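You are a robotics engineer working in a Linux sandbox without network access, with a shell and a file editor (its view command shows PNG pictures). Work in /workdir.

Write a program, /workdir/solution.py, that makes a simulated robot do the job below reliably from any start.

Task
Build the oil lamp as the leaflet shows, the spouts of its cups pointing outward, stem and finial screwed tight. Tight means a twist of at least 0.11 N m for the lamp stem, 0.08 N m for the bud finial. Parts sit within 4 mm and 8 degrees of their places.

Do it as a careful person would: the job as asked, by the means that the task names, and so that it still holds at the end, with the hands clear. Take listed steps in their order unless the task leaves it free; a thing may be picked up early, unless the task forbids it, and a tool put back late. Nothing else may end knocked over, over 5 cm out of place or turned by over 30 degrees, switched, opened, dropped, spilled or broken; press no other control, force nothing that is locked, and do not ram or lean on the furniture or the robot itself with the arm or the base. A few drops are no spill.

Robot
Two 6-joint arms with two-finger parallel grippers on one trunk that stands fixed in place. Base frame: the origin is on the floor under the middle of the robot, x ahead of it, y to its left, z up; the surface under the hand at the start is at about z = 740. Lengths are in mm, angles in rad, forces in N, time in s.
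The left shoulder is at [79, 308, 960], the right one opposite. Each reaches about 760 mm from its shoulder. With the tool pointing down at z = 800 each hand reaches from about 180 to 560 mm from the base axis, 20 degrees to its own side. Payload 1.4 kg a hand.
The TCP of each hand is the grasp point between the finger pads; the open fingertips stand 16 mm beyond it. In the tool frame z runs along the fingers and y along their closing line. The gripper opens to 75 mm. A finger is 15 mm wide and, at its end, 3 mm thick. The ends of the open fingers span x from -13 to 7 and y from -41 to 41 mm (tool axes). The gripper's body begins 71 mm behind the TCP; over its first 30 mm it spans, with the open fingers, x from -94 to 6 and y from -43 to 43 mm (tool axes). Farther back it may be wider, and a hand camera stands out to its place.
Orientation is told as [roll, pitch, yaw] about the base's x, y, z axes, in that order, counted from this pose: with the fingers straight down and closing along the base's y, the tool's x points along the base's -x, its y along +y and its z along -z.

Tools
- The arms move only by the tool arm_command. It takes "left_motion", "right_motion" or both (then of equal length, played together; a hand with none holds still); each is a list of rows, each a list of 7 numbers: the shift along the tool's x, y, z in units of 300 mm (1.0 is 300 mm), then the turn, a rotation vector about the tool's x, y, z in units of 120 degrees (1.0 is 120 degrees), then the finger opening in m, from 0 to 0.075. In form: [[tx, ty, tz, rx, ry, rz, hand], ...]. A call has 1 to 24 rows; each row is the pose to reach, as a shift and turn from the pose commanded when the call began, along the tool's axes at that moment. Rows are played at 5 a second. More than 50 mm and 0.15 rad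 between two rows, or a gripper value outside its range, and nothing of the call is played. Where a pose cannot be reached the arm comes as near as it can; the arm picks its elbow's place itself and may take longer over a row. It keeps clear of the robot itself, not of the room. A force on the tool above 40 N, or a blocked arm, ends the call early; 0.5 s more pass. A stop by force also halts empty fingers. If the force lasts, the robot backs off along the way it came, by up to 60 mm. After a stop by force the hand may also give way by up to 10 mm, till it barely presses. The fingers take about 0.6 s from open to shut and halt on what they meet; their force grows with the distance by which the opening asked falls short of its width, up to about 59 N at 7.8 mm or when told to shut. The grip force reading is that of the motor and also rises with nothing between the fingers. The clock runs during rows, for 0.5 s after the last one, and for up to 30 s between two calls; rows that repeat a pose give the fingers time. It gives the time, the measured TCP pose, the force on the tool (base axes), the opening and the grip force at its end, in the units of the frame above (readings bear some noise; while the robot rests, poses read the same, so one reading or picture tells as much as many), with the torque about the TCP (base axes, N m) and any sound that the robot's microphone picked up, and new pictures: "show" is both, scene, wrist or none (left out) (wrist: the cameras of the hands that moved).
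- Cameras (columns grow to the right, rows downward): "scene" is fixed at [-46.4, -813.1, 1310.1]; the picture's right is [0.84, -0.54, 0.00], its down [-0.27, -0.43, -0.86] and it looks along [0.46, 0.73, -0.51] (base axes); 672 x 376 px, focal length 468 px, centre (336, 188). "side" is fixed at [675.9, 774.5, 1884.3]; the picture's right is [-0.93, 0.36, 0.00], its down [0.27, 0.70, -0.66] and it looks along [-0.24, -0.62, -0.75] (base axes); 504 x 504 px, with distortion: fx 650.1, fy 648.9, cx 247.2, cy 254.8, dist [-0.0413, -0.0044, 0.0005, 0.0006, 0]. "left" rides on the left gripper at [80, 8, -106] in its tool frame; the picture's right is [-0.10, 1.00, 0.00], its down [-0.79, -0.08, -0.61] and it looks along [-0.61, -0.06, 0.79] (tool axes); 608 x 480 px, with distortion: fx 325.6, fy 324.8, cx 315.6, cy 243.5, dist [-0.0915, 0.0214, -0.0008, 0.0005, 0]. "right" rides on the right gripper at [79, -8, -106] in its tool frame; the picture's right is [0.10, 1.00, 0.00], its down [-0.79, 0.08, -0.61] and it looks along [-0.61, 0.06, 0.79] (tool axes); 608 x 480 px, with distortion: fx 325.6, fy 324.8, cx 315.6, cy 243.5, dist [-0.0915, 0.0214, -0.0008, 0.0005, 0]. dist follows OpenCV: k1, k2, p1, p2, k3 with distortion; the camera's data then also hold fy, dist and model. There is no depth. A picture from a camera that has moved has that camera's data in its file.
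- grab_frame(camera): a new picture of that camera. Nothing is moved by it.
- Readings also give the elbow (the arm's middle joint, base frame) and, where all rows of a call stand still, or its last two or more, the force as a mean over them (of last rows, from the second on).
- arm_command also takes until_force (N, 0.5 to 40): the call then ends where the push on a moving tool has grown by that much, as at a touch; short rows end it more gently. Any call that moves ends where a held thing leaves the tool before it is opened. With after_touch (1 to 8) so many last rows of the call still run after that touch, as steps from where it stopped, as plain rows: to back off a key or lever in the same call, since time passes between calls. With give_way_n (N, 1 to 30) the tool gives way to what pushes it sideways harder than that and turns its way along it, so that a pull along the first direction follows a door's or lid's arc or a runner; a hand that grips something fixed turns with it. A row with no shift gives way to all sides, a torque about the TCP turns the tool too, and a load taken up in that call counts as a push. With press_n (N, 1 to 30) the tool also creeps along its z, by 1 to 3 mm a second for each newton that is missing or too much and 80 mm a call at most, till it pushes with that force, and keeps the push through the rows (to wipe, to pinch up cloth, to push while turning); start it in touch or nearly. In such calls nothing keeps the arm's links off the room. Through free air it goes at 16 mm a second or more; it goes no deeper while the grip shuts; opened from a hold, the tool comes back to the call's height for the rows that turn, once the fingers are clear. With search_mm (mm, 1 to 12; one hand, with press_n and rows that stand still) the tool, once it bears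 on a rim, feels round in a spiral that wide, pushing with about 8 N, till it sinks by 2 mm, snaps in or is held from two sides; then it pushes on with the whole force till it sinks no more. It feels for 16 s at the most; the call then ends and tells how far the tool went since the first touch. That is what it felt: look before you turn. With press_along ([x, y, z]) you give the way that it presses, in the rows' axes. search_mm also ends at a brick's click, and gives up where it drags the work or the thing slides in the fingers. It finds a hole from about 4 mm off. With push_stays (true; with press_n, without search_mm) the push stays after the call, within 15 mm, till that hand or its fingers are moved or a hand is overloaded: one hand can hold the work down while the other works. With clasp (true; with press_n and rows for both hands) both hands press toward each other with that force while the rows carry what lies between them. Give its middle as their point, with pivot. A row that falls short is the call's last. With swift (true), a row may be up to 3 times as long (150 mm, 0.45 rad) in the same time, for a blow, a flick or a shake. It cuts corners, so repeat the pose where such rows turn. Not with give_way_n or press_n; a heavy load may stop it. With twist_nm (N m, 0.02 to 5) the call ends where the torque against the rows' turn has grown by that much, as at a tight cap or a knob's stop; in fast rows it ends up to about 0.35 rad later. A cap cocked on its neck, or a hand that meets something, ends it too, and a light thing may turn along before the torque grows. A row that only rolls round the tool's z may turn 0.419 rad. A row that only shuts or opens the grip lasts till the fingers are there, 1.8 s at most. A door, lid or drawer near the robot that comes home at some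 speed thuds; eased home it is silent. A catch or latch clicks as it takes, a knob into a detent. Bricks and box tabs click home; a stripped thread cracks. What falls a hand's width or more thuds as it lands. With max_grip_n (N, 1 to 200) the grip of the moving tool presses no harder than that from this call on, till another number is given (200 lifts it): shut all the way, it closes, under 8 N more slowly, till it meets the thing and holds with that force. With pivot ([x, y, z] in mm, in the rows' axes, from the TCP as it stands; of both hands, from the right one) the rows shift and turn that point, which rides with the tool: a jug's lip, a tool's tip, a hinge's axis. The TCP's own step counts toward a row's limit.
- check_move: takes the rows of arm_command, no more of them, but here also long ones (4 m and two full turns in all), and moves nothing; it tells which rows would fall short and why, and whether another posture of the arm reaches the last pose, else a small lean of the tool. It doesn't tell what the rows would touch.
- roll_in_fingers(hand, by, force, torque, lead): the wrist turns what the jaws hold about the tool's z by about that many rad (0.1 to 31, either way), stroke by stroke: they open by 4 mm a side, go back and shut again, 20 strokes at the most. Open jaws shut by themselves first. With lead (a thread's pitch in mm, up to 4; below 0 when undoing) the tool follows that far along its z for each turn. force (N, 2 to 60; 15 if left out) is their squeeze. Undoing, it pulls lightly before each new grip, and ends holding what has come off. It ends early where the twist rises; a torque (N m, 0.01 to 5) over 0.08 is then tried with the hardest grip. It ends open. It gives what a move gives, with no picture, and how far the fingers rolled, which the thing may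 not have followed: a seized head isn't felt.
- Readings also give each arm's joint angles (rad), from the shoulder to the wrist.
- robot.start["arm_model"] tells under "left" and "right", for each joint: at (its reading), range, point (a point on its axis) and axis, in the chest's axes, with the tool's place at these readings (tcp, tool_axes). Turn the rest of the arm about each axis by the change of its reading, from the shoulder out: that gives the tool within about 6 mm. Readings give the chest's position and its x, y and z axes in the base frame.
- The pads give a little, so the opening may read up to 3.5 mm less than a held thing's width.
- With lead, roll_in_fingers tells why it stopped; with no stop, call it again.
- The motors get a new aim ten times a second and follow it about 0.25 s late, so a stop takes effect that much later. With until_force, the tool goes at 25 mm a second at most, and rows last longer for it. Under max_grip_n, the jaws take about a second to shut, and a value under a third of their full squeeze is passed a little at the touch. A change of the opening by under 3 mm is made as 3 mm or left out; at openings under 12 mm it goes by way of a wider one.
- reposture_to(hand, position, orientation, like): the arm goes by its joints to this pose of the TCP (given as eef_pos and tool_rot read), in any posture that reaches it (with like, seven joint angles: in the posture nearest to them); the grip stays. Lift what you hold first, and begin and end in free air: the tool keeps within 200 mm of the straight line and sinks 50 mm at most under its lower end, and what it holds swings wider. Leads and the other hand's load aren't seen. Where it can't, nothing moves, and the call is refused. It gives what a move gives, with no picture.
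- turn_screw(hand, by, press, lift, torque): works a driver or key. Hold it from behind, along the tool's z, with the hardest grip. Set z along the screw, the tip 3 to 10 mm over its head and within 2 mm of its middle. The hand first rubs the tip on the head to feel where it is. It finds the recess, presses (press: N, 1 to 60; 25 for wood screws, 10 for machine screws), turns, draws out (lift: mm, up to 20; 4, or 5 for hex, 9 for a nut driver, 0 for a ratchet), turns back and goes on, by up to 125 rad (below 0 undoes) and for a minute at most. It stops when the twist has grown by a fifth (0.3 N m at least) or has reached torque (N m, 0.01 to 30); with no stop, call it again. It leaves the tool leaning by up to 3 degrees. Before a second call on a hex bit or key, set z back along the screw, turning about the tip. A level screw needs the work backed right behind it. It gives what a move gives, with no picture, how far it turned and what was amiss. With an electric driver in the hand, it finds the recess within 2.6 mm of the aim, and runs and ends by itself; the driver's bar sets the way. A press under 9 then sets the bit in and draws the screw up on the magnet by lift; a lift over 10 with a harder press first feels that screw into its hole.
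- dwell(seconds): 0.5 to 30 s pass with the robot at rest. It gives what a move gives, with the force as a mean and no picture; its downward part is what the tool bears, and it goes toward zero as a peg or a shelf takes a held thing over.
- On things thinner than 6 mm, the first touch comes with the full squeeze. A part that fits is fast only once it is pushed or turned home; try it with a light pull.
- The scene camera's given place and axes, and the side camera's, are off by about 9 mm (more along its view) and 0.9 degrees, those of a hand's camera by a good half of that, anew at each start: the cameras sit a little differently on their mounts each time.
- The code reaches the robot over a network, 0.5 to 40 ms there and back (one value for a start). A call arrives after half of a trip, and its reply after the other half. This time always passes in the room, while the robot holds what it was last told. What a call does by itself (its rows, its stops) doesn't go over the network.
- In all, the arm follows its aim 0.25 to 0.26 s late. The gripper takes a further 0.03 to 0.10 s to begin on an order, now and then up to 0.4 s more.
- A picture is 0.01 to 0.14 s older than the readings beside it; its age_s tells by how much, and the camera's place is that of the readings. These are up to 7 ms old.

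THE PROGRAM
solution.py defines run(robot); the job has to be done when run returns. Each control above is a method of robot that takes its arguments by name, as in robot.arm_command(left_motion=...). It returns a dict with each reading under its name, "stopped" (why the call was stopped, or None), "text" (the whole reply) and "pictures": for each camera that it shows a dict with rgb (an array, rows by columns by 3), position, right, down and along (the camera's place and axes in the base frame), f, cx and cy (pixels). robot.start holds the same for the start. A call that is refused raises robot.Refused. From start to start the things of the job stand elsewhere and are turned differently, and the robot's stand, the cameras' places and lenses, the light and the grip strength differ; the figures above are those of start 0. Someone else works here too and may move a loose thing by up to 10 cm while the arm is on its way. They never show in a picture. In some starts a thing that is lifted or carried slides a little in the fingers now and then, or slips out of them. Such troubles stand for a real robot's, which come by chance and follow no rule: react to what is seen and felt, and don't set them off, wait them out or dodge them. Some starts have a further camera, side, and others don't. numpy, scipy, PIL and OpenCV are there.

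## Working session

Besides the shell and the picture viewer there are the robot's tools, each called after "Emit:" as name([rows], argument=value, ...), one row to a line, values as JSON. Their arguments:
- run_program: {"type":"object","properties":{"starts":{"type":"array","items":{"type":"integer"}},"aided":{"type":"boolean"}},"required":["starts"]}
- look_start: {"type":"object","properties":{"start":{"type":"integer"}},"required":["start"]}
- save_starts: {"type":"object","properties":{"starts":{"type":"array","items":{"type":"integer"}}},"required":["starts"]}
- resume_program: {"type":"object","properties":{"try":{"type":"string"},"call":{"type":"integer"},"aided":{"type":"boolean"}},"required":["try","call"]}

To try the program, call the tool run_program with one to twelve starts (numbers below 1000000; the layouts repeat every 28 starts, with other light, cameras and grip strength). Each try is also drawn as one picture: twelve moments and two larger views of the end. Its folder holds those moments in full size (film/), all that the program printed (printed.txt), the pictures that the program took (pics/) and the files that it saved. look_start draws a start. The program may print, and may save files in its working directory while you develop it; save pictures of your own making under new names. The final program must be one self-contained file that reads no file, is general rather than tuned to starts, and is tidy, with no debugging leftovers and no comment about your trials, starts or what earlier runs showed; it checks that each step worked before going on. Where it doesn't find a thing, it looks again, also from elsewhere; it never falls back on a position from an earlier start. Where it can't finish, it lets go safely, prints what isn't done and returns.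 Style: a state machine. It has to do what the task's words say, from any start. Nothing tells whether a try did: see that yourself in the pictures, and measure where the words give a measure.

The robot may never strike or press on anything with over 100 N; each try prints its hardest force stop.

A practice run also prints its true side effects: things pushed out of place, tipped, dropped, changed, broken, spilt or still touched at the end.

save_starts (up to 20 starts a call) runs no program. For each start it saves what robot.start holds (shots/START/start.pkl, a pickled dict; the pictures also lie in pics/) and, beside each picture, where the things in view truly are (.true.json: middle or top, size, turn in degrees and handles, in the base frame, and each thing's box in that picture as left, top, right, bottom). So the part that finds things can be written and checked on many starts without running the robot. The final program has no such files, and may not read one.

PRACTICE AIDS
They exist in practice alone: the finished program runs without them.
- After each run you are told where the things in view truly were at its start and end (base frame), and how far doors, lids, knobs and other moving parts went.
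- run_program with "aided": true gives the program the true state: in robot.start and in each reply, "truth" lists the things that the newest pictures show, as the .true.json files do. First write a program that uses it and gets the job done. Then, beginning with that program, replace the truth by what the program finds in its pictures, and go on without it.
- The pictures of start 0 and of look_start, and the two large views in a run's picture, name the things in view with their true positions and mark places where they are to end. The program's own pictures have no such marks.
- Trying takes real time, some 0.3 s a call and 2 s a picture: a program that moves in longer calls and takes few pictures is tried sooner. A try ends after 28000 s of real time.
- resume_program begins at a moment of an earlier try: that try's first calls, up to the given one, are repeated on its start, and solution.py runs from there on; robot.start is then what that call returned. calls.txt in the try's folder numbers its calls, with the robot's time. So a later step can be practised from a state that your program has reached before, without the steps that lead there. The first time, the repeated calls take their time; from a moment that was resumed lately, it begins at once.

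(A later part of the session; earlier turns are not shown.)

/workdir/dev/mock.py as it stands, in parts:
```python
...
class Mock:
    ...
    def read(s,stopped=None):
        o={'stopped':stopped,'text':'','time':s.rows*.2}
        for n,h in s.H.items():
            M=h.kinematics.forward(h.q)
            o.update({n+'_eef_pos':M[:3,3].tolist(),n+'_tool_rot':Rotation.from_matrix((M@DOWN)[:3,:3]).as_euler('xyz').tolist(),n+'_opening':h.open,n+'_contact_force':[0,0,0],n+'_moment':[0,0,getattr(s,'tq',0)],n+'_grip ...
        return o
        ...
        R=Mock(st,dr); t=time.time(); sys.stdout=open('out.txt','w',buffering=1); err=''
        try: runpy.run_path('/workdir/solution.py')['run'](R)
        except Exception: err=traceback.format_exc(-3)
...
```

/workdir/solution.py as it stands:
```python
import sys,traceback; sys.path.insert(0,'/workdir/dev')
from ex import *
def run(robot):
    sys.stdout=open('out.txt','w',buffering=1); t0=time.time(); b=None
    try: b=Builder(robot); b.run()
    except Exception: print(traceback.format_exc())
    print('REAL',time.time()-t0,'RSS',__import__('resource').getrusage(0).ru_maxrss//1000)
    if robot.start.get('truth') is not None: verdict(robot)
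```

```bash
cd /workdir && cat src/30_vision.py src/50_bench.py
```

```text
# ---------------------------------------------------------------------------------------------
# Matching meshes to pictures
# ---------------------------------------------------------------------------------------------

Fit = namedtuple("Fit", "pose score information count")
Materials = namedtuple("Materials", "felt white metal hidden")


class View:
    """A picture with its camera model and the camera's pose."""

    def __init__(self, picture, pose=None):
        self.rgb = picture["rgb"]
        self.size = np.array(self.rgb.shape[1::-1])
        self.focal = np.array([picture["f"], picture.get("fy", picture["f"])])
        self.middle = np.array([picture["cx"], picture["cy"]]) - 0.5
        self.dist = np.array(picture.get("dist", np.zeros(5)), float)
        axes = Rotation.from_matrix(np.c_[picture["right"], picture["down"], picture["along"]])
        self.given = frame(axes.as_matrix(), picture["position"])
        self.pose = self.given if pose is None else pose
        self.blockers = []
        self.last_row = self.size[1]

    def tints(self):
        """How red, how yellow and how light each pixel is."""
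        soft = cv2.GaussianBlur(self.rgb.astype(np.float32), (0, 0), 0.7)
        return *(np.log((soft[..., k] + 10) / (soft[..., k + 1] + 10)) for k in (0, 1)), soft[..., 1]

    @functools.lru_cache(3)
    def features(self):
        """The channels in which edges are sought."""
        _, yellow, light = self.tints()
        yellow = np.minimum(yellow + 0.5 * np.clip((light - 205) / 30, 0, 1), 0.5)
        return np.dstack([cv2.GaussianBlur(16 * np.sqrt(self.rgb.astype(np.float32) + 8), (0, 0), 0.7), 130 * yellow])

    def pixels(self, local):
        """Pixels of points given in the camera's frame."""
        depth = np.maximum(local[..., 2], 1)
        x, y = local[..., 0] / depth, local[..., 1] / depth
        k1, k2, p1, p2, k3 = self.dist
        r = np.minimum(x * x + y * y, 4)
        gain = 1 + r * (k1 + r * (k2 + r * k3))
        return np.stack([x * gain + 2 * p1 * x * y + p2 * (r + 2 * x * x),
                         y * gain + 2 * p2 * x * y + p1 * (r + 2 * y * y)], -1) * self.focal + self.middle

    def project(self, points):
        return self.pixels(apply(inv(self.pose), points))

    def inside(self, pixels, margin=4):
        return (pixels > margin).all(-1) & (pixels < [self.size[0] - 1 - margin, self.last_row - 1 - margin]).all(-1)

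    def on_plane(self, pixels, z):
        """Where the rays through these pixels meet a level plane."""
        matrix = np.r_[np.c_[np.diag(self.focal), self.middle], [Z]]
        flat = cv2.undistortPoints(np.array(pixels, float).reshape(-1, 1, 2), matrix, self.dist)[:, 0]
        rays = np.c_[flat, np.ones(len(flat))] @ self.pose[:3, :3].T
        return self.pose[:3, 3] + rays * (z - self.pose[2, 3]) / np.minimum(rays[:, 2:], -0.02)

    def silhouette(self, shapes):
        """Mask of the pixels that these (shape, pose) cover."""
        mask = np.zeros(self.rgb.shape[:2], np.uint8)
        for shape, pose in shapes:
            local = apply(inv(self.pose) @ pose, shape.points)
            facing = shape.normals @ apply(inv(pose), self.pose[:3, 3]) > shape.levels
            faces = shape.faces[facing & (local[shape.faces, 2] > 20).all(1)]
            for corners in np.round(4 * self.pixels(local)).clip(-1e5, 1e5).astype(np.int32)[faces]:
                cv2.fillConvexPoly(mask, corners, 1, shift=2)
        return mask > 0

    def materials(self):
        red, yellow, light = self.tints()
        felt = (red > 0.27) & (yellow < 0.1) & (light > 35)
        yellow -= np.median(yellow[felt]) + 0.02 if felt.sum() > 5000 else 0
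        hidden = grown(self.silhouette(self.blockers), 4)
        hidden[self.last_row:] = True
        white = (light > 150) & (yellow < 0.13) & (red < 0.13)
        brass = ((yellow > 0.33) | (yellow - red > 0.15) & (yellow > 0.2)) & (light > 40)
        mirrored = (yellow > 0.17) & (red > 0.42) | (light > 190) & (red < 0.1)
        metal = grown(grown(brass | mirrored, 2), -2)
        return Materials(*(mask & ~hidden for mask in (felt, white, metal)), hidden)

    def ground_of(self, mask, z, stride=3):
        """Points on a level plane that the mask's pixels show."""
        pixels = np.argwhere(mask[::stride, ::stride])[:, ::-1] * stride
        return self.on_plane(pixels, z) if len(pixels) else np.zeros((0, 3))

    def sample(self, mask, points):
        """The mask's values where these points show; False outside the picture."""
        pixels = self.project(points)
        columns, rows = np.round(pixels.clip(0, self.size - 1)).astype(int).T
        return mask[rows, columns] & self.inside(pixels)


def grown(mask, pixels):
    disc = cv2.getStructuringElement(cv2.MORPH_ELLIPSE, (2 * abs(pixels) + 1,) * 2)
    return (cv2.dilate if pixels > 0 else cv2.erode)(mask.astype(np.uint8), disc) > 0


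def blobs(mask, least):
    """The mask's connected pieces of at least so many pixels, the largest first."""
    _, labels, stats, _ = cv2.connectedComponentsWithStats(mask.astype(np.uint8))
    return [labels == k + 1 for k in np.argsort(-stats[1:, 4]) if stats[k + 1, 4] >= least]


class Contour:
    """The edges that a view should show of a shape, or of a rigid group of (shape, pose), and those it does show."""

    def __init__(self, view, body, pose, others=(), spacing=3):
        self.view, self.local = view, inv(view.pose) @ pose
        members = [(body, np.eye(4))] if isinstance(body, Shape) else body
        eye = inv(self.local)[:3, 3]
        outlines = [(place, *shape.outline(apply(inv(place), eye), spacing / view.focal[0])) for shape, place in members]
        points = np.concatenate([apply(place, points) for place, points, _, _ in outlines])
        along = np.concatenate([along @ place[:3, :3].T for place, _, along, _ in outlines])
        outward = np.concatenate([outward @ place[:3, :3].T for place, _, _, outward in outlines])
        seen = apply(self.local, points)
        keep = (seen[:, 2] > 20) & view.inside(view.pixels(seen))
        for shape, place in [*members, *((other, inv(pose) @ place) for other, place in [*view.blockers, *others])]:
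            back = inv(place)
            keep[keep] = ~shape.hides(apply(back, eye), apply(back, points[keep]))
        if len(members) == 1: self.src = (members[0][0].src[0][keep], members[0][0].src[1][keep])  #DEV
        self.points, self.seen = points[keep], seen[keep]
        self.pixels = view.pixels(self.seen)
        self.normals = unit(self.motion(along[keep])) @ [[0, -1], [1, 0]]
        side = (self.motion(outward[keep]) * self.normals).sum(1)
        self.normals[side < 0] *= -1
        self.rim = (side != 0) & members[0][0].brass

    def __len__(self):
        return len(self.points)

    def motion(self, directions):
        return (self.view.pixels(self.seen + 0.01 * directions @ self.local[:3, :3].T) - self.pixels) / 0.01

    def jacobian(self):
        """Pixels across the edge for each unit of a small step of the shape."""
        slide = np.stack([(self.motion(axis) * self.normals).sum(1) for axis in (X, Y, Z)], 1)
        return np.c_[slide, np.cross(self.points, slide)]

    def edges(self, reach):
        """Offsets and weights of the picture's edges across the contour; brass ending counts most."""
        offsets = np.arange(-reach - 0.5, reach + 0.75, 0.5)
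        grid = self.pixels[:, None] + offsets[:, None] * self.normals[:, None]
        sideways = (self.normals @ [[0, 1], [-1, 0]])[:, None]
        values = sum(cv2.remap(self.view.features(), (grid + k * sideways).astype(np.float32), None,
                               cv2.INTER_LINEAR, borderMode=cv2.BORDER_REPLICATE) for k in (-1.2, 0, 1.2)) / 3
        slope = values[:, 2:] - values[:, :-2]
        fading = np.maximum(-slope[..., 3], 0) * self.rim[:, None]
        strength = np.hypot(norm(slope[..., :3]), fading)
        a, b, c, fading = strength[:, :-2], strength[:, 1:-1], strength[:, 2:], fading[:, 1:-1]
        peak = (b > a) & (b >= c)
        offsets = offsets[2:-2] + 0.25 * peak * (a - c) / np.minimum(a - 2 * b + c, -1e-6)
        plain = np.where(self.rim[:, None], 0.6, 1)
        weights = peak * b * b / (b * b + 100) * (plain + (1 - plain) * fading ** 2 / (fading ** 2 + 64))
        best = np.argsort(-weights, 1)[:, :max(4, int(0.8 * reach))]
        return np.take_along_axis(offsets, best, 1), np.take_along_axis(weights, best, 1)


def nearest_edges(offsets, weights, guess, blur):
    """Expected offset of each contour point, and how far it can be trusted."""
    likely = weights * np.exp(-0.5 * ((offsets - guess[:, None]) / blur) ** 2)
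    total = likely.sum(1)
    trust = total / (total + 0.15) * np.minimum(2 * likely.max(1) + 0.2, 1)
    return (likely * offsets).sum(1) / (total + 1e-9), 0.3 * trust / blur ** 2


def agreement(offsets, weights, guess=0, blur=0.8):
    return (weights * np.exp(-0.5 * ((offsets - np.reshape(guess, (-1, 1))) / blur) ** 2)).max(1)


def search(contour, modes):
    """Best mix of the modes for a contour, by a swarm that narrows step by step."""
    effect = contour.jacobian() @ modes
    reach = float(np.clip(np.ceil(2.5 * norm(effect).max()), 5, 45))
    offsets, weights = (part.astype(np.float32) for part in contour.edges(reach))
    grid = np.arange(-reach, reach + 0.1, 0.25, dtype=np.float32)
    rows = np.arange(len(effect), dtype=np.int32) * len(grid)
    size = modes.shape[1]
    shake = np.linalg.cholesky(np.linalg.inv(effect.T @ effect / len(effect) + 4 * np.eye(size)))
    swarm = RNG.normal(size=(min(3000, 40 * 3 ** size), size))
    for blur, keep, children in ((2.0, 80, 10), (1.4, 50, 10), (1.0, 25, 14), (0.8, 8, 25), (0.7, 1, 0)):
        table = functools.reduce(np.maximum, (weight[:, None] * np.exp(-0.5 * ((offset[:, None] - grid) / blur) ** 2)
                                              for offset, weight in zip(offsets.T, weights.T)))
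        table[:, [0, -1]] = 0
        for spread in (0.5, 0.35):
            moved = swarm.astype(np.float32) @ effect.T.astype(np.float32)
            cells = np.clip((moved + reach) * 4 + 0.5, 0, len(grid) - 1).astype(np.int32) + rows
            merit = table.ravel()[cells].mean(1) - 0.004 * (swarm ** 2).sum(1)
            swarm = swarm[np.argsort(-merit)[:keep]]
            jitter = RNG.normal(size=(len(swarm) * children, size)) @ shake.T * blur * spread
            swarm = np.concatenate([swarm, np.repeat(swarm, children, 0) + jitter])
    return swarm[0]


def fit(view, body, guess, modes, others=(), searches=1):
    """Pose of a body near a guess, where modes (see freedom) tell how far off the guess may be."""
    mix = np.zeros(modes.shape[1])
    for attempt in range(searches):
        contour = Contour(view, body, guess @ nudge(modes @ mix), others, 4)
        if len(contour) >= 10:
            mix += search(contour, modes / 2 ** attempt) / 2 ** attempt
    for blur in (1.2, 0.9, 0.7):
        contour = Contour(view, body, guess @ nudge(modes @ mix), others)
        if len(contour) < 10:
            return Fit(guess, 0.0, np.zeros((6, 6)), 0)
        offsets, weights = contour.edges(4)
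        jacobian = contour.jacobian()
        effect, change = jacobian @ modes, np.zeros(len(mix))
        for _ in range(6):
            wanted, trust = nearest_edges(offsets, weights, effect @ change, blur)
            change = np.linalg.solve((effect.T * trust) @ effect + np.eye(len(mix)), effect.T @ (trust * wanted) - mix)
        mix += change
    score = agreement(offsets, weights, effect @ change).mean()
    return Fit(guess @ nudge(modes @ mix), score, (jacobian.T * trust) @ jacobian, len(contour))


def overlay(view, points, spacing, poses, evidence, blob):
    """Slides the outline of points, in each pose, to where it covers the most evidence round a blob.

    Gives the poses, moved level, and the evidence that each covers.
    """
    middles = apply(poses, points.mean(0))
    cell = 1.25 * spacing * view.focal[0] / apply(inv(view.pose), middles[0])[2]
    spreads = [np.round((view.project(apply(pose, points)) - centre) / cell).clip(-200, 200).astype(np.int16)
               for pose, centre in zip(poses, view.project(middles))]
    reach = int(max(abs(spread).max() for spread in spreads))
    field = np.pad(cv2.resize(evidence, None, fx=1 / cell, fy=1 / cell, interpolation=cv2.INTER_AREA), reach + 2)
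    left, top, width, height = (np.array(cv2.boundingRect(blob.astype(np.uint8))) / cell).astype(int)
    field = field[top:top + height + 2 * reach + 5, left:left + width + 2 * reach + 5]
    moved, merits = [], []
    for pose, middle, spread in zip(poses, middles, spreads):
        outline = np.zeros((2 * reach + 1,) * 2, np.float32)
        outline[spread[:, 1] + reach, spread[:, 0] + reach] = 1
        _, merit, _, place = cv2.minMaxLoc(cv2.matchTemplate(field, outline, cv2.TM_CCORR))
        moved.append(shift(view.on_plane((np.add(place, [left, top]) - 1.5) * cell, middle[2])[0] - middle) @ pose)
        merits.append(merit * cell ** 2)
    return np.array(moved), np.array(merits)


# ---------------------------------------------------------------------------------------------
# What stands where, and how a hand keeps clear of it
# ---------------------------------------------------------------------------------------------

BOARD_HALF = np.array([160.0, 370.0])
LEAFLET_WIDTH, LEAFLET_LEAN = 430.0, 24 * DEG
RACK_HALF = np.array([13.0, 101.0, 18.0])
RACK = Shape([block(-13, 13, 101, 0, 36)], brass=False), shift(0, 250, 0)
BOARD_EDGE = np.concatenate([np.linspace(a, b, 150) for a, b in zip(*(
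    np.roll(rectangle(-BOARD_HALF[0] - 2, BOARD_HALF[0] + 2, BOARD_HALF[1] + 2, 0), k, 0) for k in (0, 1)))])
RACK_SEATS = [shift(-1, 166 + 42 * k, 36) @ turn(2 * DEG * Y) for k in range(5)]
LEANING_ON_RACK = turn(30 * DEG * Y) @ shift(-ARMS.tip)


class Part:
    """A part with its pose: in the base frame while it is loose, in the lamp's once it has a seat."""

    def __init__(self, kind, pose, merit=0.0):
        self.kind, self.pose, self.merit = kind, pose, merit
        self.seat, self.tight = None, False

    @property
    def middle(self):
        return apply(self.pose, self.kind.shape.centre)


class Bench:
    """The board with its rack, the leaflet, the lamp and the loose parts."""

    def __init__(self):
        self.board = self.lamp = self.leaflet = self.site = None
        self.fitted, self.loose = [], []

    def turned(self, angle):
        """The bench as it would be with the lamp turned."""
        other = copy.copy(self)
        other.lamp = Part(BASES, self.lamp.pose @ spin(angle))
        return other

    def on_board(self, points, margin=0):
        return (abs(apply(inv(self.board), points)[..., :2]) < BOARD_HALF - margin).all(-1)

    def in_rack(self, points):
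        return (abs(apply(inv(self.board @ RACK[1]), points) - RACK_HALF * Z) < RACK_HALF).all(-1)

    def floor(self, points):
        return BOARD if self.board is None else np.where(self.on_board(points, -2), BOARD, TABLE)

    def grounding(self, part):
        """The shift that lays a loose part on its floor: by this much the arm's calibration errs at that place."""
        points = apply(part.pose, part.kind.shape.points)
        sunk = (self.floor(points) - points[:, 2]).max()
        return shift(0, 0, sunk if -4 < sunk < 10 else 0)

    def may_roll_off(self, part):
        lying = part.kind.thread > 0 and lean_of(part.pose) > 60 * DEG
        return lying and self.on_board(part.middle, -8) and not self.on_board(part.middle, 15)

    def pose_of(self, part):
        return self.lamp.pose @ part.pose if part in self.fitted else part.pose

    def fitted_of(self, kind):
        return {part.seat: part for part in self.fitted if part.kind is kind}

    def free_seats(self, kind):
        return [seat for seat in range(kind.count) if seat not in self.fitted_of(kind)]

    def bearer(self, kind, seat):
        """The arm that bears a cup's seat."""
        return self.fitted_of(ARMS).get(seat) if kind is CUPS else None

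    def seat_pose(self, kind, seat):
        arm = self.bearer(kind, seat)
        return self.lamp.pose @ (arm.pose @ ON_PEG if arm else kind.seats[seat])

    def lamp_body(self, *without):
        return [(BASE, np.eye(4))] + [(part.kind.shape, part.pose) for part in self.fitted if part not in without]

    def lamp_shapes(self, *without):
        shown = self.lamp and self.lamp not in without
        return [(shape, self.lamp.pose @ pose) for shape, pose in self.lamp_body(*without)] if shown else []

    def furniture(self):
        rack = [] if self.board is None else [(RACK[0], self.board @ RACK[1])]
        return rack + [self.leaflet] * bool(self.leaflet)

    def shapes(self, *without):
        return self.furniture() + self.lamp_shapes(*without) + [
            (part.kind.shape, part.pose) for part in self.loose if part not in without]

    def reserved(self):
        """Shapes that fill the lamp's way to its site, and the room that it will take there."""
        way = np.linspace(self.site, self.lamp.pose[:3, 3], int(norm(self.site - self.lamp.pose[:3, 3]) / 35) + 1, endpoint=False)
        return [(CROWN, shift(self.site))] + [(BASE, shift(spot)) for spot in way]

    def obstacles(self, *without, later=False):
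        shapes = self.shapes(*without) + (self.reserved() if later else [])
        edge = np.zeros((1, 3)) if self.board is None else apply(self.board, BOARD_EDGE)
        return Obstacles(np.concatenate([edge, *(apply(pose, shape.skin) for shape, pose in shapes)]), self.floor)


class Obstacles:
    def __init__(self, points, floor):
        self.tree, self.floor = cKDTree(points), floor

    def clearance(self, poses, balls, enough=25):
        """Least gap between balls that ride with each pose and anything else."""
        centres = apply(poses.reshape(-1, 4, 4), balls[:, :3])
        gaps = centres[..., 2] - self.floor(centres)
        for group in (balls[:, 3] < 12, balls[:, 3] >= 12):
            if group.any():
                near = self.tree.query(centres[:, group], distance_upper_bound=balls[group, 3].max() + enough)[0]
                gaps[:, group] = np.minimum(gaps[:, group], near)
        return np.minimum((gaps - balls[:, 3]).min(1), enough).reshape(poses.shape[:-2])


def hand_balls(hand):
    """Balls that fill a hand and the part that it holds."""
    balls = gripper_balls(hand.reading("opening") if hand.part else max(hand.asked, hand.reading("opening")))
    if hand.part:
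        load = hand.part.kind.balls
        balls = np.r_[balls, np.c_[apply(hand.held, load[:, :3]), load[:, 3]]]
    return balls


def effort(hand, tools, openings, obstacles, lift=30):
    """Cost of working at these tool poses, which are reached from behind and left upward."""
    shape = tools.shape[:-2]
    tools, openings = tools.reshape(-1, 4, 4), np.broadcast_to(np.minimum(openings, OPEN), shape).ravel()
    slant = abs(tools[:, 2, 1])
    costs = np.where(hand.calibrated & (slant < 0.45) & (tools[:, 2, 2] < -0.5), (slant / 0.2) ** 2, np.inf)
    for poses, weight in ((tools, 1), (tools @ shift(0, 0, -40), 0.3), (shift(0, 0, lift) @ tools, 0.3)):
        left = np.isfinite(costs)
        if left.any():
            costs[left] += weight * hand.strain(poses[left])
    for opening in np.unique(openings):
        balls = gripper_balls(opening)
        tips, fingers, body = balls[:, 2] >= -10, (balls[:, 2] < -10) & (balls[:, 2] > -70), balls[:, 2] <= -70
        for poses, group, least, wanted in ((tools, tips, -3, 3), (tools, fingers, -2, 10), (tools, body, 3, 22),
                                            (tools @ shift(0, 0, -36), slice(None), -1, 10),
                                            (shift(0, 0, 34) @ tools, slice(None), -1, 10)):
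            left = np.isfinite(costs) & (openings == opening)
            if left.any():
                gaps = obstacles.clearance(poses[left], balls[group], wanted)
                costs[left] += np.where(gaps > least, 2 * (1 - gaps / wanted) ** 2, np.inf)
    return costs.reshape(shape)


def blindness(eyes, target, obstacles):
    """Cost of camera places whose view of a low point is blocked."""
    points = target + np.linspace(0.1, 0.9, 25)[:, None] * (eyes[..., None, :] - target)
    gaps = obstacles.tree.query(points, distance_upper_bound=14)[0]
    gaps = np.where(points[..., 2] > target[2] + 30, gaps, 14).min(-1).clip(max=14)
    return np.where(gaps > 4, 4 * (1 - gaps / 14) ** 2, np.inf)


def waypoints(hand, pose, scattered):
    """Tool poses near a pose: raised and drawn in, and so many scattered at random."""
    inward = unit((hand.shoulder - pose[:3, 3]) * [1, 1, 0])
    plain = [up * Z + back * inward for up in (0, 25, 55, 100, 150, 210) for back in (0, 50, 110, 180, -60)][1:]
    steps = (RNG.normal(size=(scattered, 6)) + [0, 0, 0.7, 0, 0, 0]) * np.geomspace(15, 130, scattered)[:, None]
    return np.r_[shift(np.array(plain)) @ pose, shift(steps[:, :3]) @ pose @ turn(0.003 * steps[:, 3:])]


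def route(hand, goal, obstacles):
    """Joint angles that lead to a tool pose round the obstacles, and the pace that suits their clearance."""
    balls = hand_balls(hand)
    ends = np.array([hand.tool, goal])
    at_ends = obstacles.clearance(ends, balls)

    def clear(tools):
        away = norm(apply(tools, balls[::12, :3])[:, None] - apply(ends, balls[::12, :3])).max(-1)
        wanted = np.minimum(margin, (at_ends - 2 + margin / 88 * away).min(1))
        return (np.isfinite(hand.strain(tools)) | (away.min(1) < 25)) & (obstacles.clearance(tools, balls) >= wanted)

    for margin, scattered, pace in ((22, 0, 40), (12, 40, 22), (5, 80, 10)):
        vias = np.concatenate([waypoints(hand, end, scattered) for end in ends])
        nodes = hand.joints_for(np.r_[ends, vias[np.isfinite(hand.strain(vias)) & clear(vias)]])[0]
        lengths = norm((nodes[:, None] - nodes) * [400, 400, 300, 150, 100, 30]) + 30
        free = functools.cache(lambda a, b: clear(hand.tool_at(np.linspace(nodes[a], nodes[b], int(lengths[a, b] / 12) + 1))).all())
        for _ in range(500):
            onward, path = dijkstra(lengths, indices=1, return_predecessors=True)[1], [0]
            while onward[path[-1]] >= 0:
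                path.append(onward[path[-1]])
            blocked = next((leg for leg in zip(path, path[1:]) if not free(*leg)), None)
            if not blocked:
                break
            lengths[blocked] = lengths[blocked[::-1]] = np.inf
        if path[-1] == 1 and not blocked:
            if margin < 22: note("route", None, [], margin, len(path), _)  #DEV
            return nodes[np.repeat(path, 2)[2:-1]], pace
    __import__("pickle").dump((hand.name, hand.errors, ends, balls, obstacles.tree.data), open("noway.pkl", "wb"))  #DEV
    raise OutOfReach("no free way for the arm")
```

```bash
cd /workdir && cat > tools/build.py <<'E'
import glob,sys,re
src='\n\n\n'.join(open(f).read().strip('\n') for f in sorted(glob.glob('/workdir/src/*.py')))+'\n'
open('/workdir/dev/lamp.py','w').write(src)
out=''.join(l for l in src.splitlines(True) if not l.rstrip().endswith('#DEV'))
out=re.sub(r'\n{4,}','\n\n\n',out).rstrip()+'\n'
open('/workdir/tmp/final.py','w').write(out)
if 'final' in sys.argv: open('/workdir/solution.py','w').write(out)
E
python tools/build.py; wc tmp/final.py; awk 'length>120{print FILENAME":"FNR": "length": "$0}' tmp/final.py | cut -c14-; python -m pyflakes tmp/final.py 2>&1 | head; python -m pycodestyle --version
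```

```text
  2363  14681 124932 tmp/final.py
319: 123:     return [(shift(PEG_AT, 0, 4.6) @ spin(way * azimuth * DEG) @ hold((0, 0, 0), p, 7), 22, 2.5 if abs(p) < 50 else np.inf)
512: 121:         outlines = [(place, *shape.outline(apply(inv(place), eye), spacing / view.focal[0])) for shape, place in members]
708: 121:         return np.stack([azimuth, shoulder, elbow, wrap(shoulder - elbow - pitch), swing, roll], -1), upper + fore - span
866: 122:         """Joint angles for the rows of one leg. The straighter the elbow, the slower it goes, or the hand would trail."""
871: 123:         rows = np.r_[0, np.cumsum(elbow.clip(max(norm(steps[:, :3]).max() / pace, norm(steps[:, 3:]).max() / 0.14, 1e-6)))]
938: 123:             parts += [white @ step_of(inv(local) @ inv(hand.mount(error))) for who, local, white in fingers if who is hand]
1051: 130:         way = np.linspace(self.site, self.lamp.pose[:3, 3], int(norm(self.site - self.lamp.pose[:3, 3]) / 35) + 1, endpoint=False)
1138: 132:         free = functools.cache(lambda a, b: clear(hand.tool_at(np.linspace(nodes[a], nodes[b], int(lengths[a, b] / 12) + 1))).all())
1262: 121:         tools = (shift(targets - camera[..., :3, 3] - ray * np.reshape(ranges, (-1, 1, 1, 1))) @ turns).reshape(-1, 4, 4)
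1264: 133:         return tools[self.bench.obstacles().clearance(tools, (hand_balls(hand) if hand.part else gripper_balls(OPEN))[::2], 40) > 35]
1312: 127:                 self.fingers.append((hand, inv(view.pose) @ found.pose, whitening(found.information, freedom(0.3, 0.2 * DEG))))
1319: 121:         return self.look_from(hand, tools[np.argmin(hand.strain(tools) + lean_of(tools @ DOWN))]) if len(tools) else None
1368: 123:             merit = np.minimum(novelty, 1.2) - distance / 330 - 0.1 * norm(joints - hand.joints) - 0.2 * hand.strain(tools)
1479: 123:                 for offset in ((-5, -7, 0), (-5, 7, 0), (5, 0, 0)) if part.merit < SEEN and bench.site is not None else ():
1650: 124:         """Finds how the part sits in the fingers, even if it has slid or pivoted, or they have squared it to themselves."""
1657: 128:         fits = [fit(view, shape, view.tool @ held, freedom([4, 1, 4], [0.04, 0.2, 0.06], inv(held) @ shift(0, 0, 8)), others, 3)
1674: 127:         return (effort(hand, self.bench.grounding(part) @ tools, openings, obstacles) + blindness(eyes, part.middle, obstacles)
1684: 123:         """Each hand's best makeshift grasp for laying a part elsewhere: askew across it, or by its ends if it is short."""
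1937: 124:         """Whether the views, as far as they show a fitted part, have it in its seat, and a cup's spout pointing outward."""
1953: 124:         part.seat, part.pose = seat, inv(bench.lamp.pose) @ bench.seat_pose(part.kind, seat) @ shift(0, 0, part.kind.thread)
2004: 128:                 choices.append((Grasp(costs[best], hand, part, part.kind.grasps[best], part.kind.widths[best[0]]), reach[best]))
2033: 127:             self.sweep(hand, shift(0, 0, 12 * by_stem) @ self.lamp_moves(reach * angle, reach * offset) @ self.tool_for(grasp))
2049: 130:         """Turns a seated part clockwise, stroke by stroke, till it resists hard, or firmly again and again, or the lamp turns."""
2144: 129:         costs = (np.maximum(norm((spots - racker.shoulder)[:, :2]) - 390, 0) / 100) ** 2 + (np.maximum(near - 400, 0) / 100) ** 2
2195: 121:         for part in sorted(bench.loose, key=lambda part: (not bench.may_roll_off(part), norm(part.middle - bench.site))):
2201: 126:                     grasps = [self.best_grasp([part], (now + onward[..., None])[None]), *self.skew_grasps(part, self.fitting)]
2342: 121:             tools = self.outlooks(hand, apply(bench.lamp.pose, 90 * Z), (220, 260, 300, 350), yaws, (0, 12, 24, 36), 930)
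python3.13: No module named pyflakes
python3.13: No module named pycodestyle
```

```bash
cd /workdir && cat > tools/lint.py <<'E'
import ast,collections,sys
s=open('/workdir/tmp/final.py').read(); t=ast.parse(s)
loads=collections.Counter(n.id for n in ast.walk(t) if isinstance(n,ast.Name) and isinstance(n.ctx,ast.Load))
aloads=collections.Counter(n.attr for n in ast.walk(t) if isinstance(n,ast.Attribute) and isinstance(n.ctx,ast.Load))
top=set()
for n in t.body:
    names=[n.name] if isinstance(n,(ast.FunctionDef,ast.ClassDef)) else [a.asname or a.name for a in n.names] if isinstance(n,(ast.Import,ast.ImportFrom)) else [m.id for m in ast.walk(n) if isinstance(m,ast.Name) and isinstance(m.ctx,ast.Store)] if isinstance(n,ast.Assign) else []
    top|=set(names)
    for x in names:
        if not loads[x] and x!='run': print('unused global',x)
    if isinstance(n,ast.ClassDef):
        for m in n.body:
            if isinstance(m,ast.FunctionDef) and not aloads[m.name] and not m.name.startswith('__'): print('unused method',m.name)
for a in {n.attr for n in ast.walk(t) if isinstance(n,ast.Attribute) and isinstance(n.ctx,ast.Store)}:
    if not aloads[a]: print('unused attr',a)
import builtins
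for f in ast.walk(t):
    if isinstance(f,ast.FunctionDef):
        st={n.id for n in ast.walk(f) if isinstance(n,ast.Name) and isinstance(n.ctx,ast.Store)}|{a.arg for a in ast.walk(f) if isinstance(a,ast.arg)}|{g.name for g in ast.walk(f) if isinstance(g,ast.FunctionDef)}|{h.name for h in ast.walk(f) if isinstance(h,ast.ExceptHandler) and h.name}
        ld={n.id for n in ast.walk(f) if isinstance(n,ast.Name) and isinstance(n.ctx,ast.Load)}
        for x in st-ld-{'_','self',f.name}: print('unused local',f.name,x)
        if f.col_offset<=4:
            for x in ld-st-top-set(dir(builtins)): print('undefined?',f.name,x)
for i,l in enumerate(s.split('\n'),1):
    if len(l)>120: print('long',i,len(l))
E
python tools/lint.py | grep -v ^long; cat sub.py; grep -n "View(" src/*.py dev/*.py tools/*.py | cut -c1-140
```

```text
undefined? misfit places
undefined? misfit hands
undefined? misfit seen
undefined? misfit fingers
undefined? clear ends
undefined? clear at_ends
undefined? clear balls
undefined? clear obstacles
undefined? clear margin
undefined? clear hand
unused local twist stop
def sub(p,*pairs):
    p=p if '/' in p else __import__('glob').glob(f'/workdir/src/{p}*')[0]
    s=open(p).read()
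    for a,b in pairs:
        assert a in s,(p,a); s=s.replace(a,b)
    open(p,'w').write(s)
src/40_hand.py:100:        tool, camera = self.kinematics.forward(self.joints), View(robot.start["pictures"][name]).given
src/40_hand.py:168:            before, view = self.tool, View(self.robot.grab_frame(camera=self.name)["pictures"][self.name])
dev/dv.py:59:        (h,p),=o['pictures'].items(); v=View(p); v.o=o; v.hand=h; V.append(v)
dev/ex.py:49:        v=View(d['pic'],d['pose']); v.tool=d['tool']; v.opening=d['opening']; v.last_row=345; v.blockers=[(finger_shape(v.openi
dev/ex.py:104:        v=View({**d['pic'],'rgb':cv2.imdecode(d['pic']['jpg'],1)},d['pose']); v.tool=d['tool']; v.joints=d['joints']; v.openin
dev/lamp.py:756:        tool, camera = self.kinematics.forward(self.joints), View(robot.start["pictures"][name]).given
dev/lamp.py:824:            before, view = self.tool, View(self.robot.grab_frame(camera=self.name)["pictures"][self.name])
dev/mock.py:103:            v=View(pic,shift(0,0,1)@DOWN); s.rays[camera]=v,((v.on_plane(np.mgrid[:348,:608][::-1].reshape(2,-1).T,0)-Z)@DOW
dev/mock2.py:103:            v=View(pic,shift(0,0,1)@DOWN); s.rays[camera]=v,((v.on_plane(np.mgrid[:348,:608][::-1].reshape(2,-1).T,0)-Z)@DO
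dev/shapefit.py:32:        (h,p),=o['pictures'].items(); v=View(p); v.o=o; v.hand=h; V.append(v)
```

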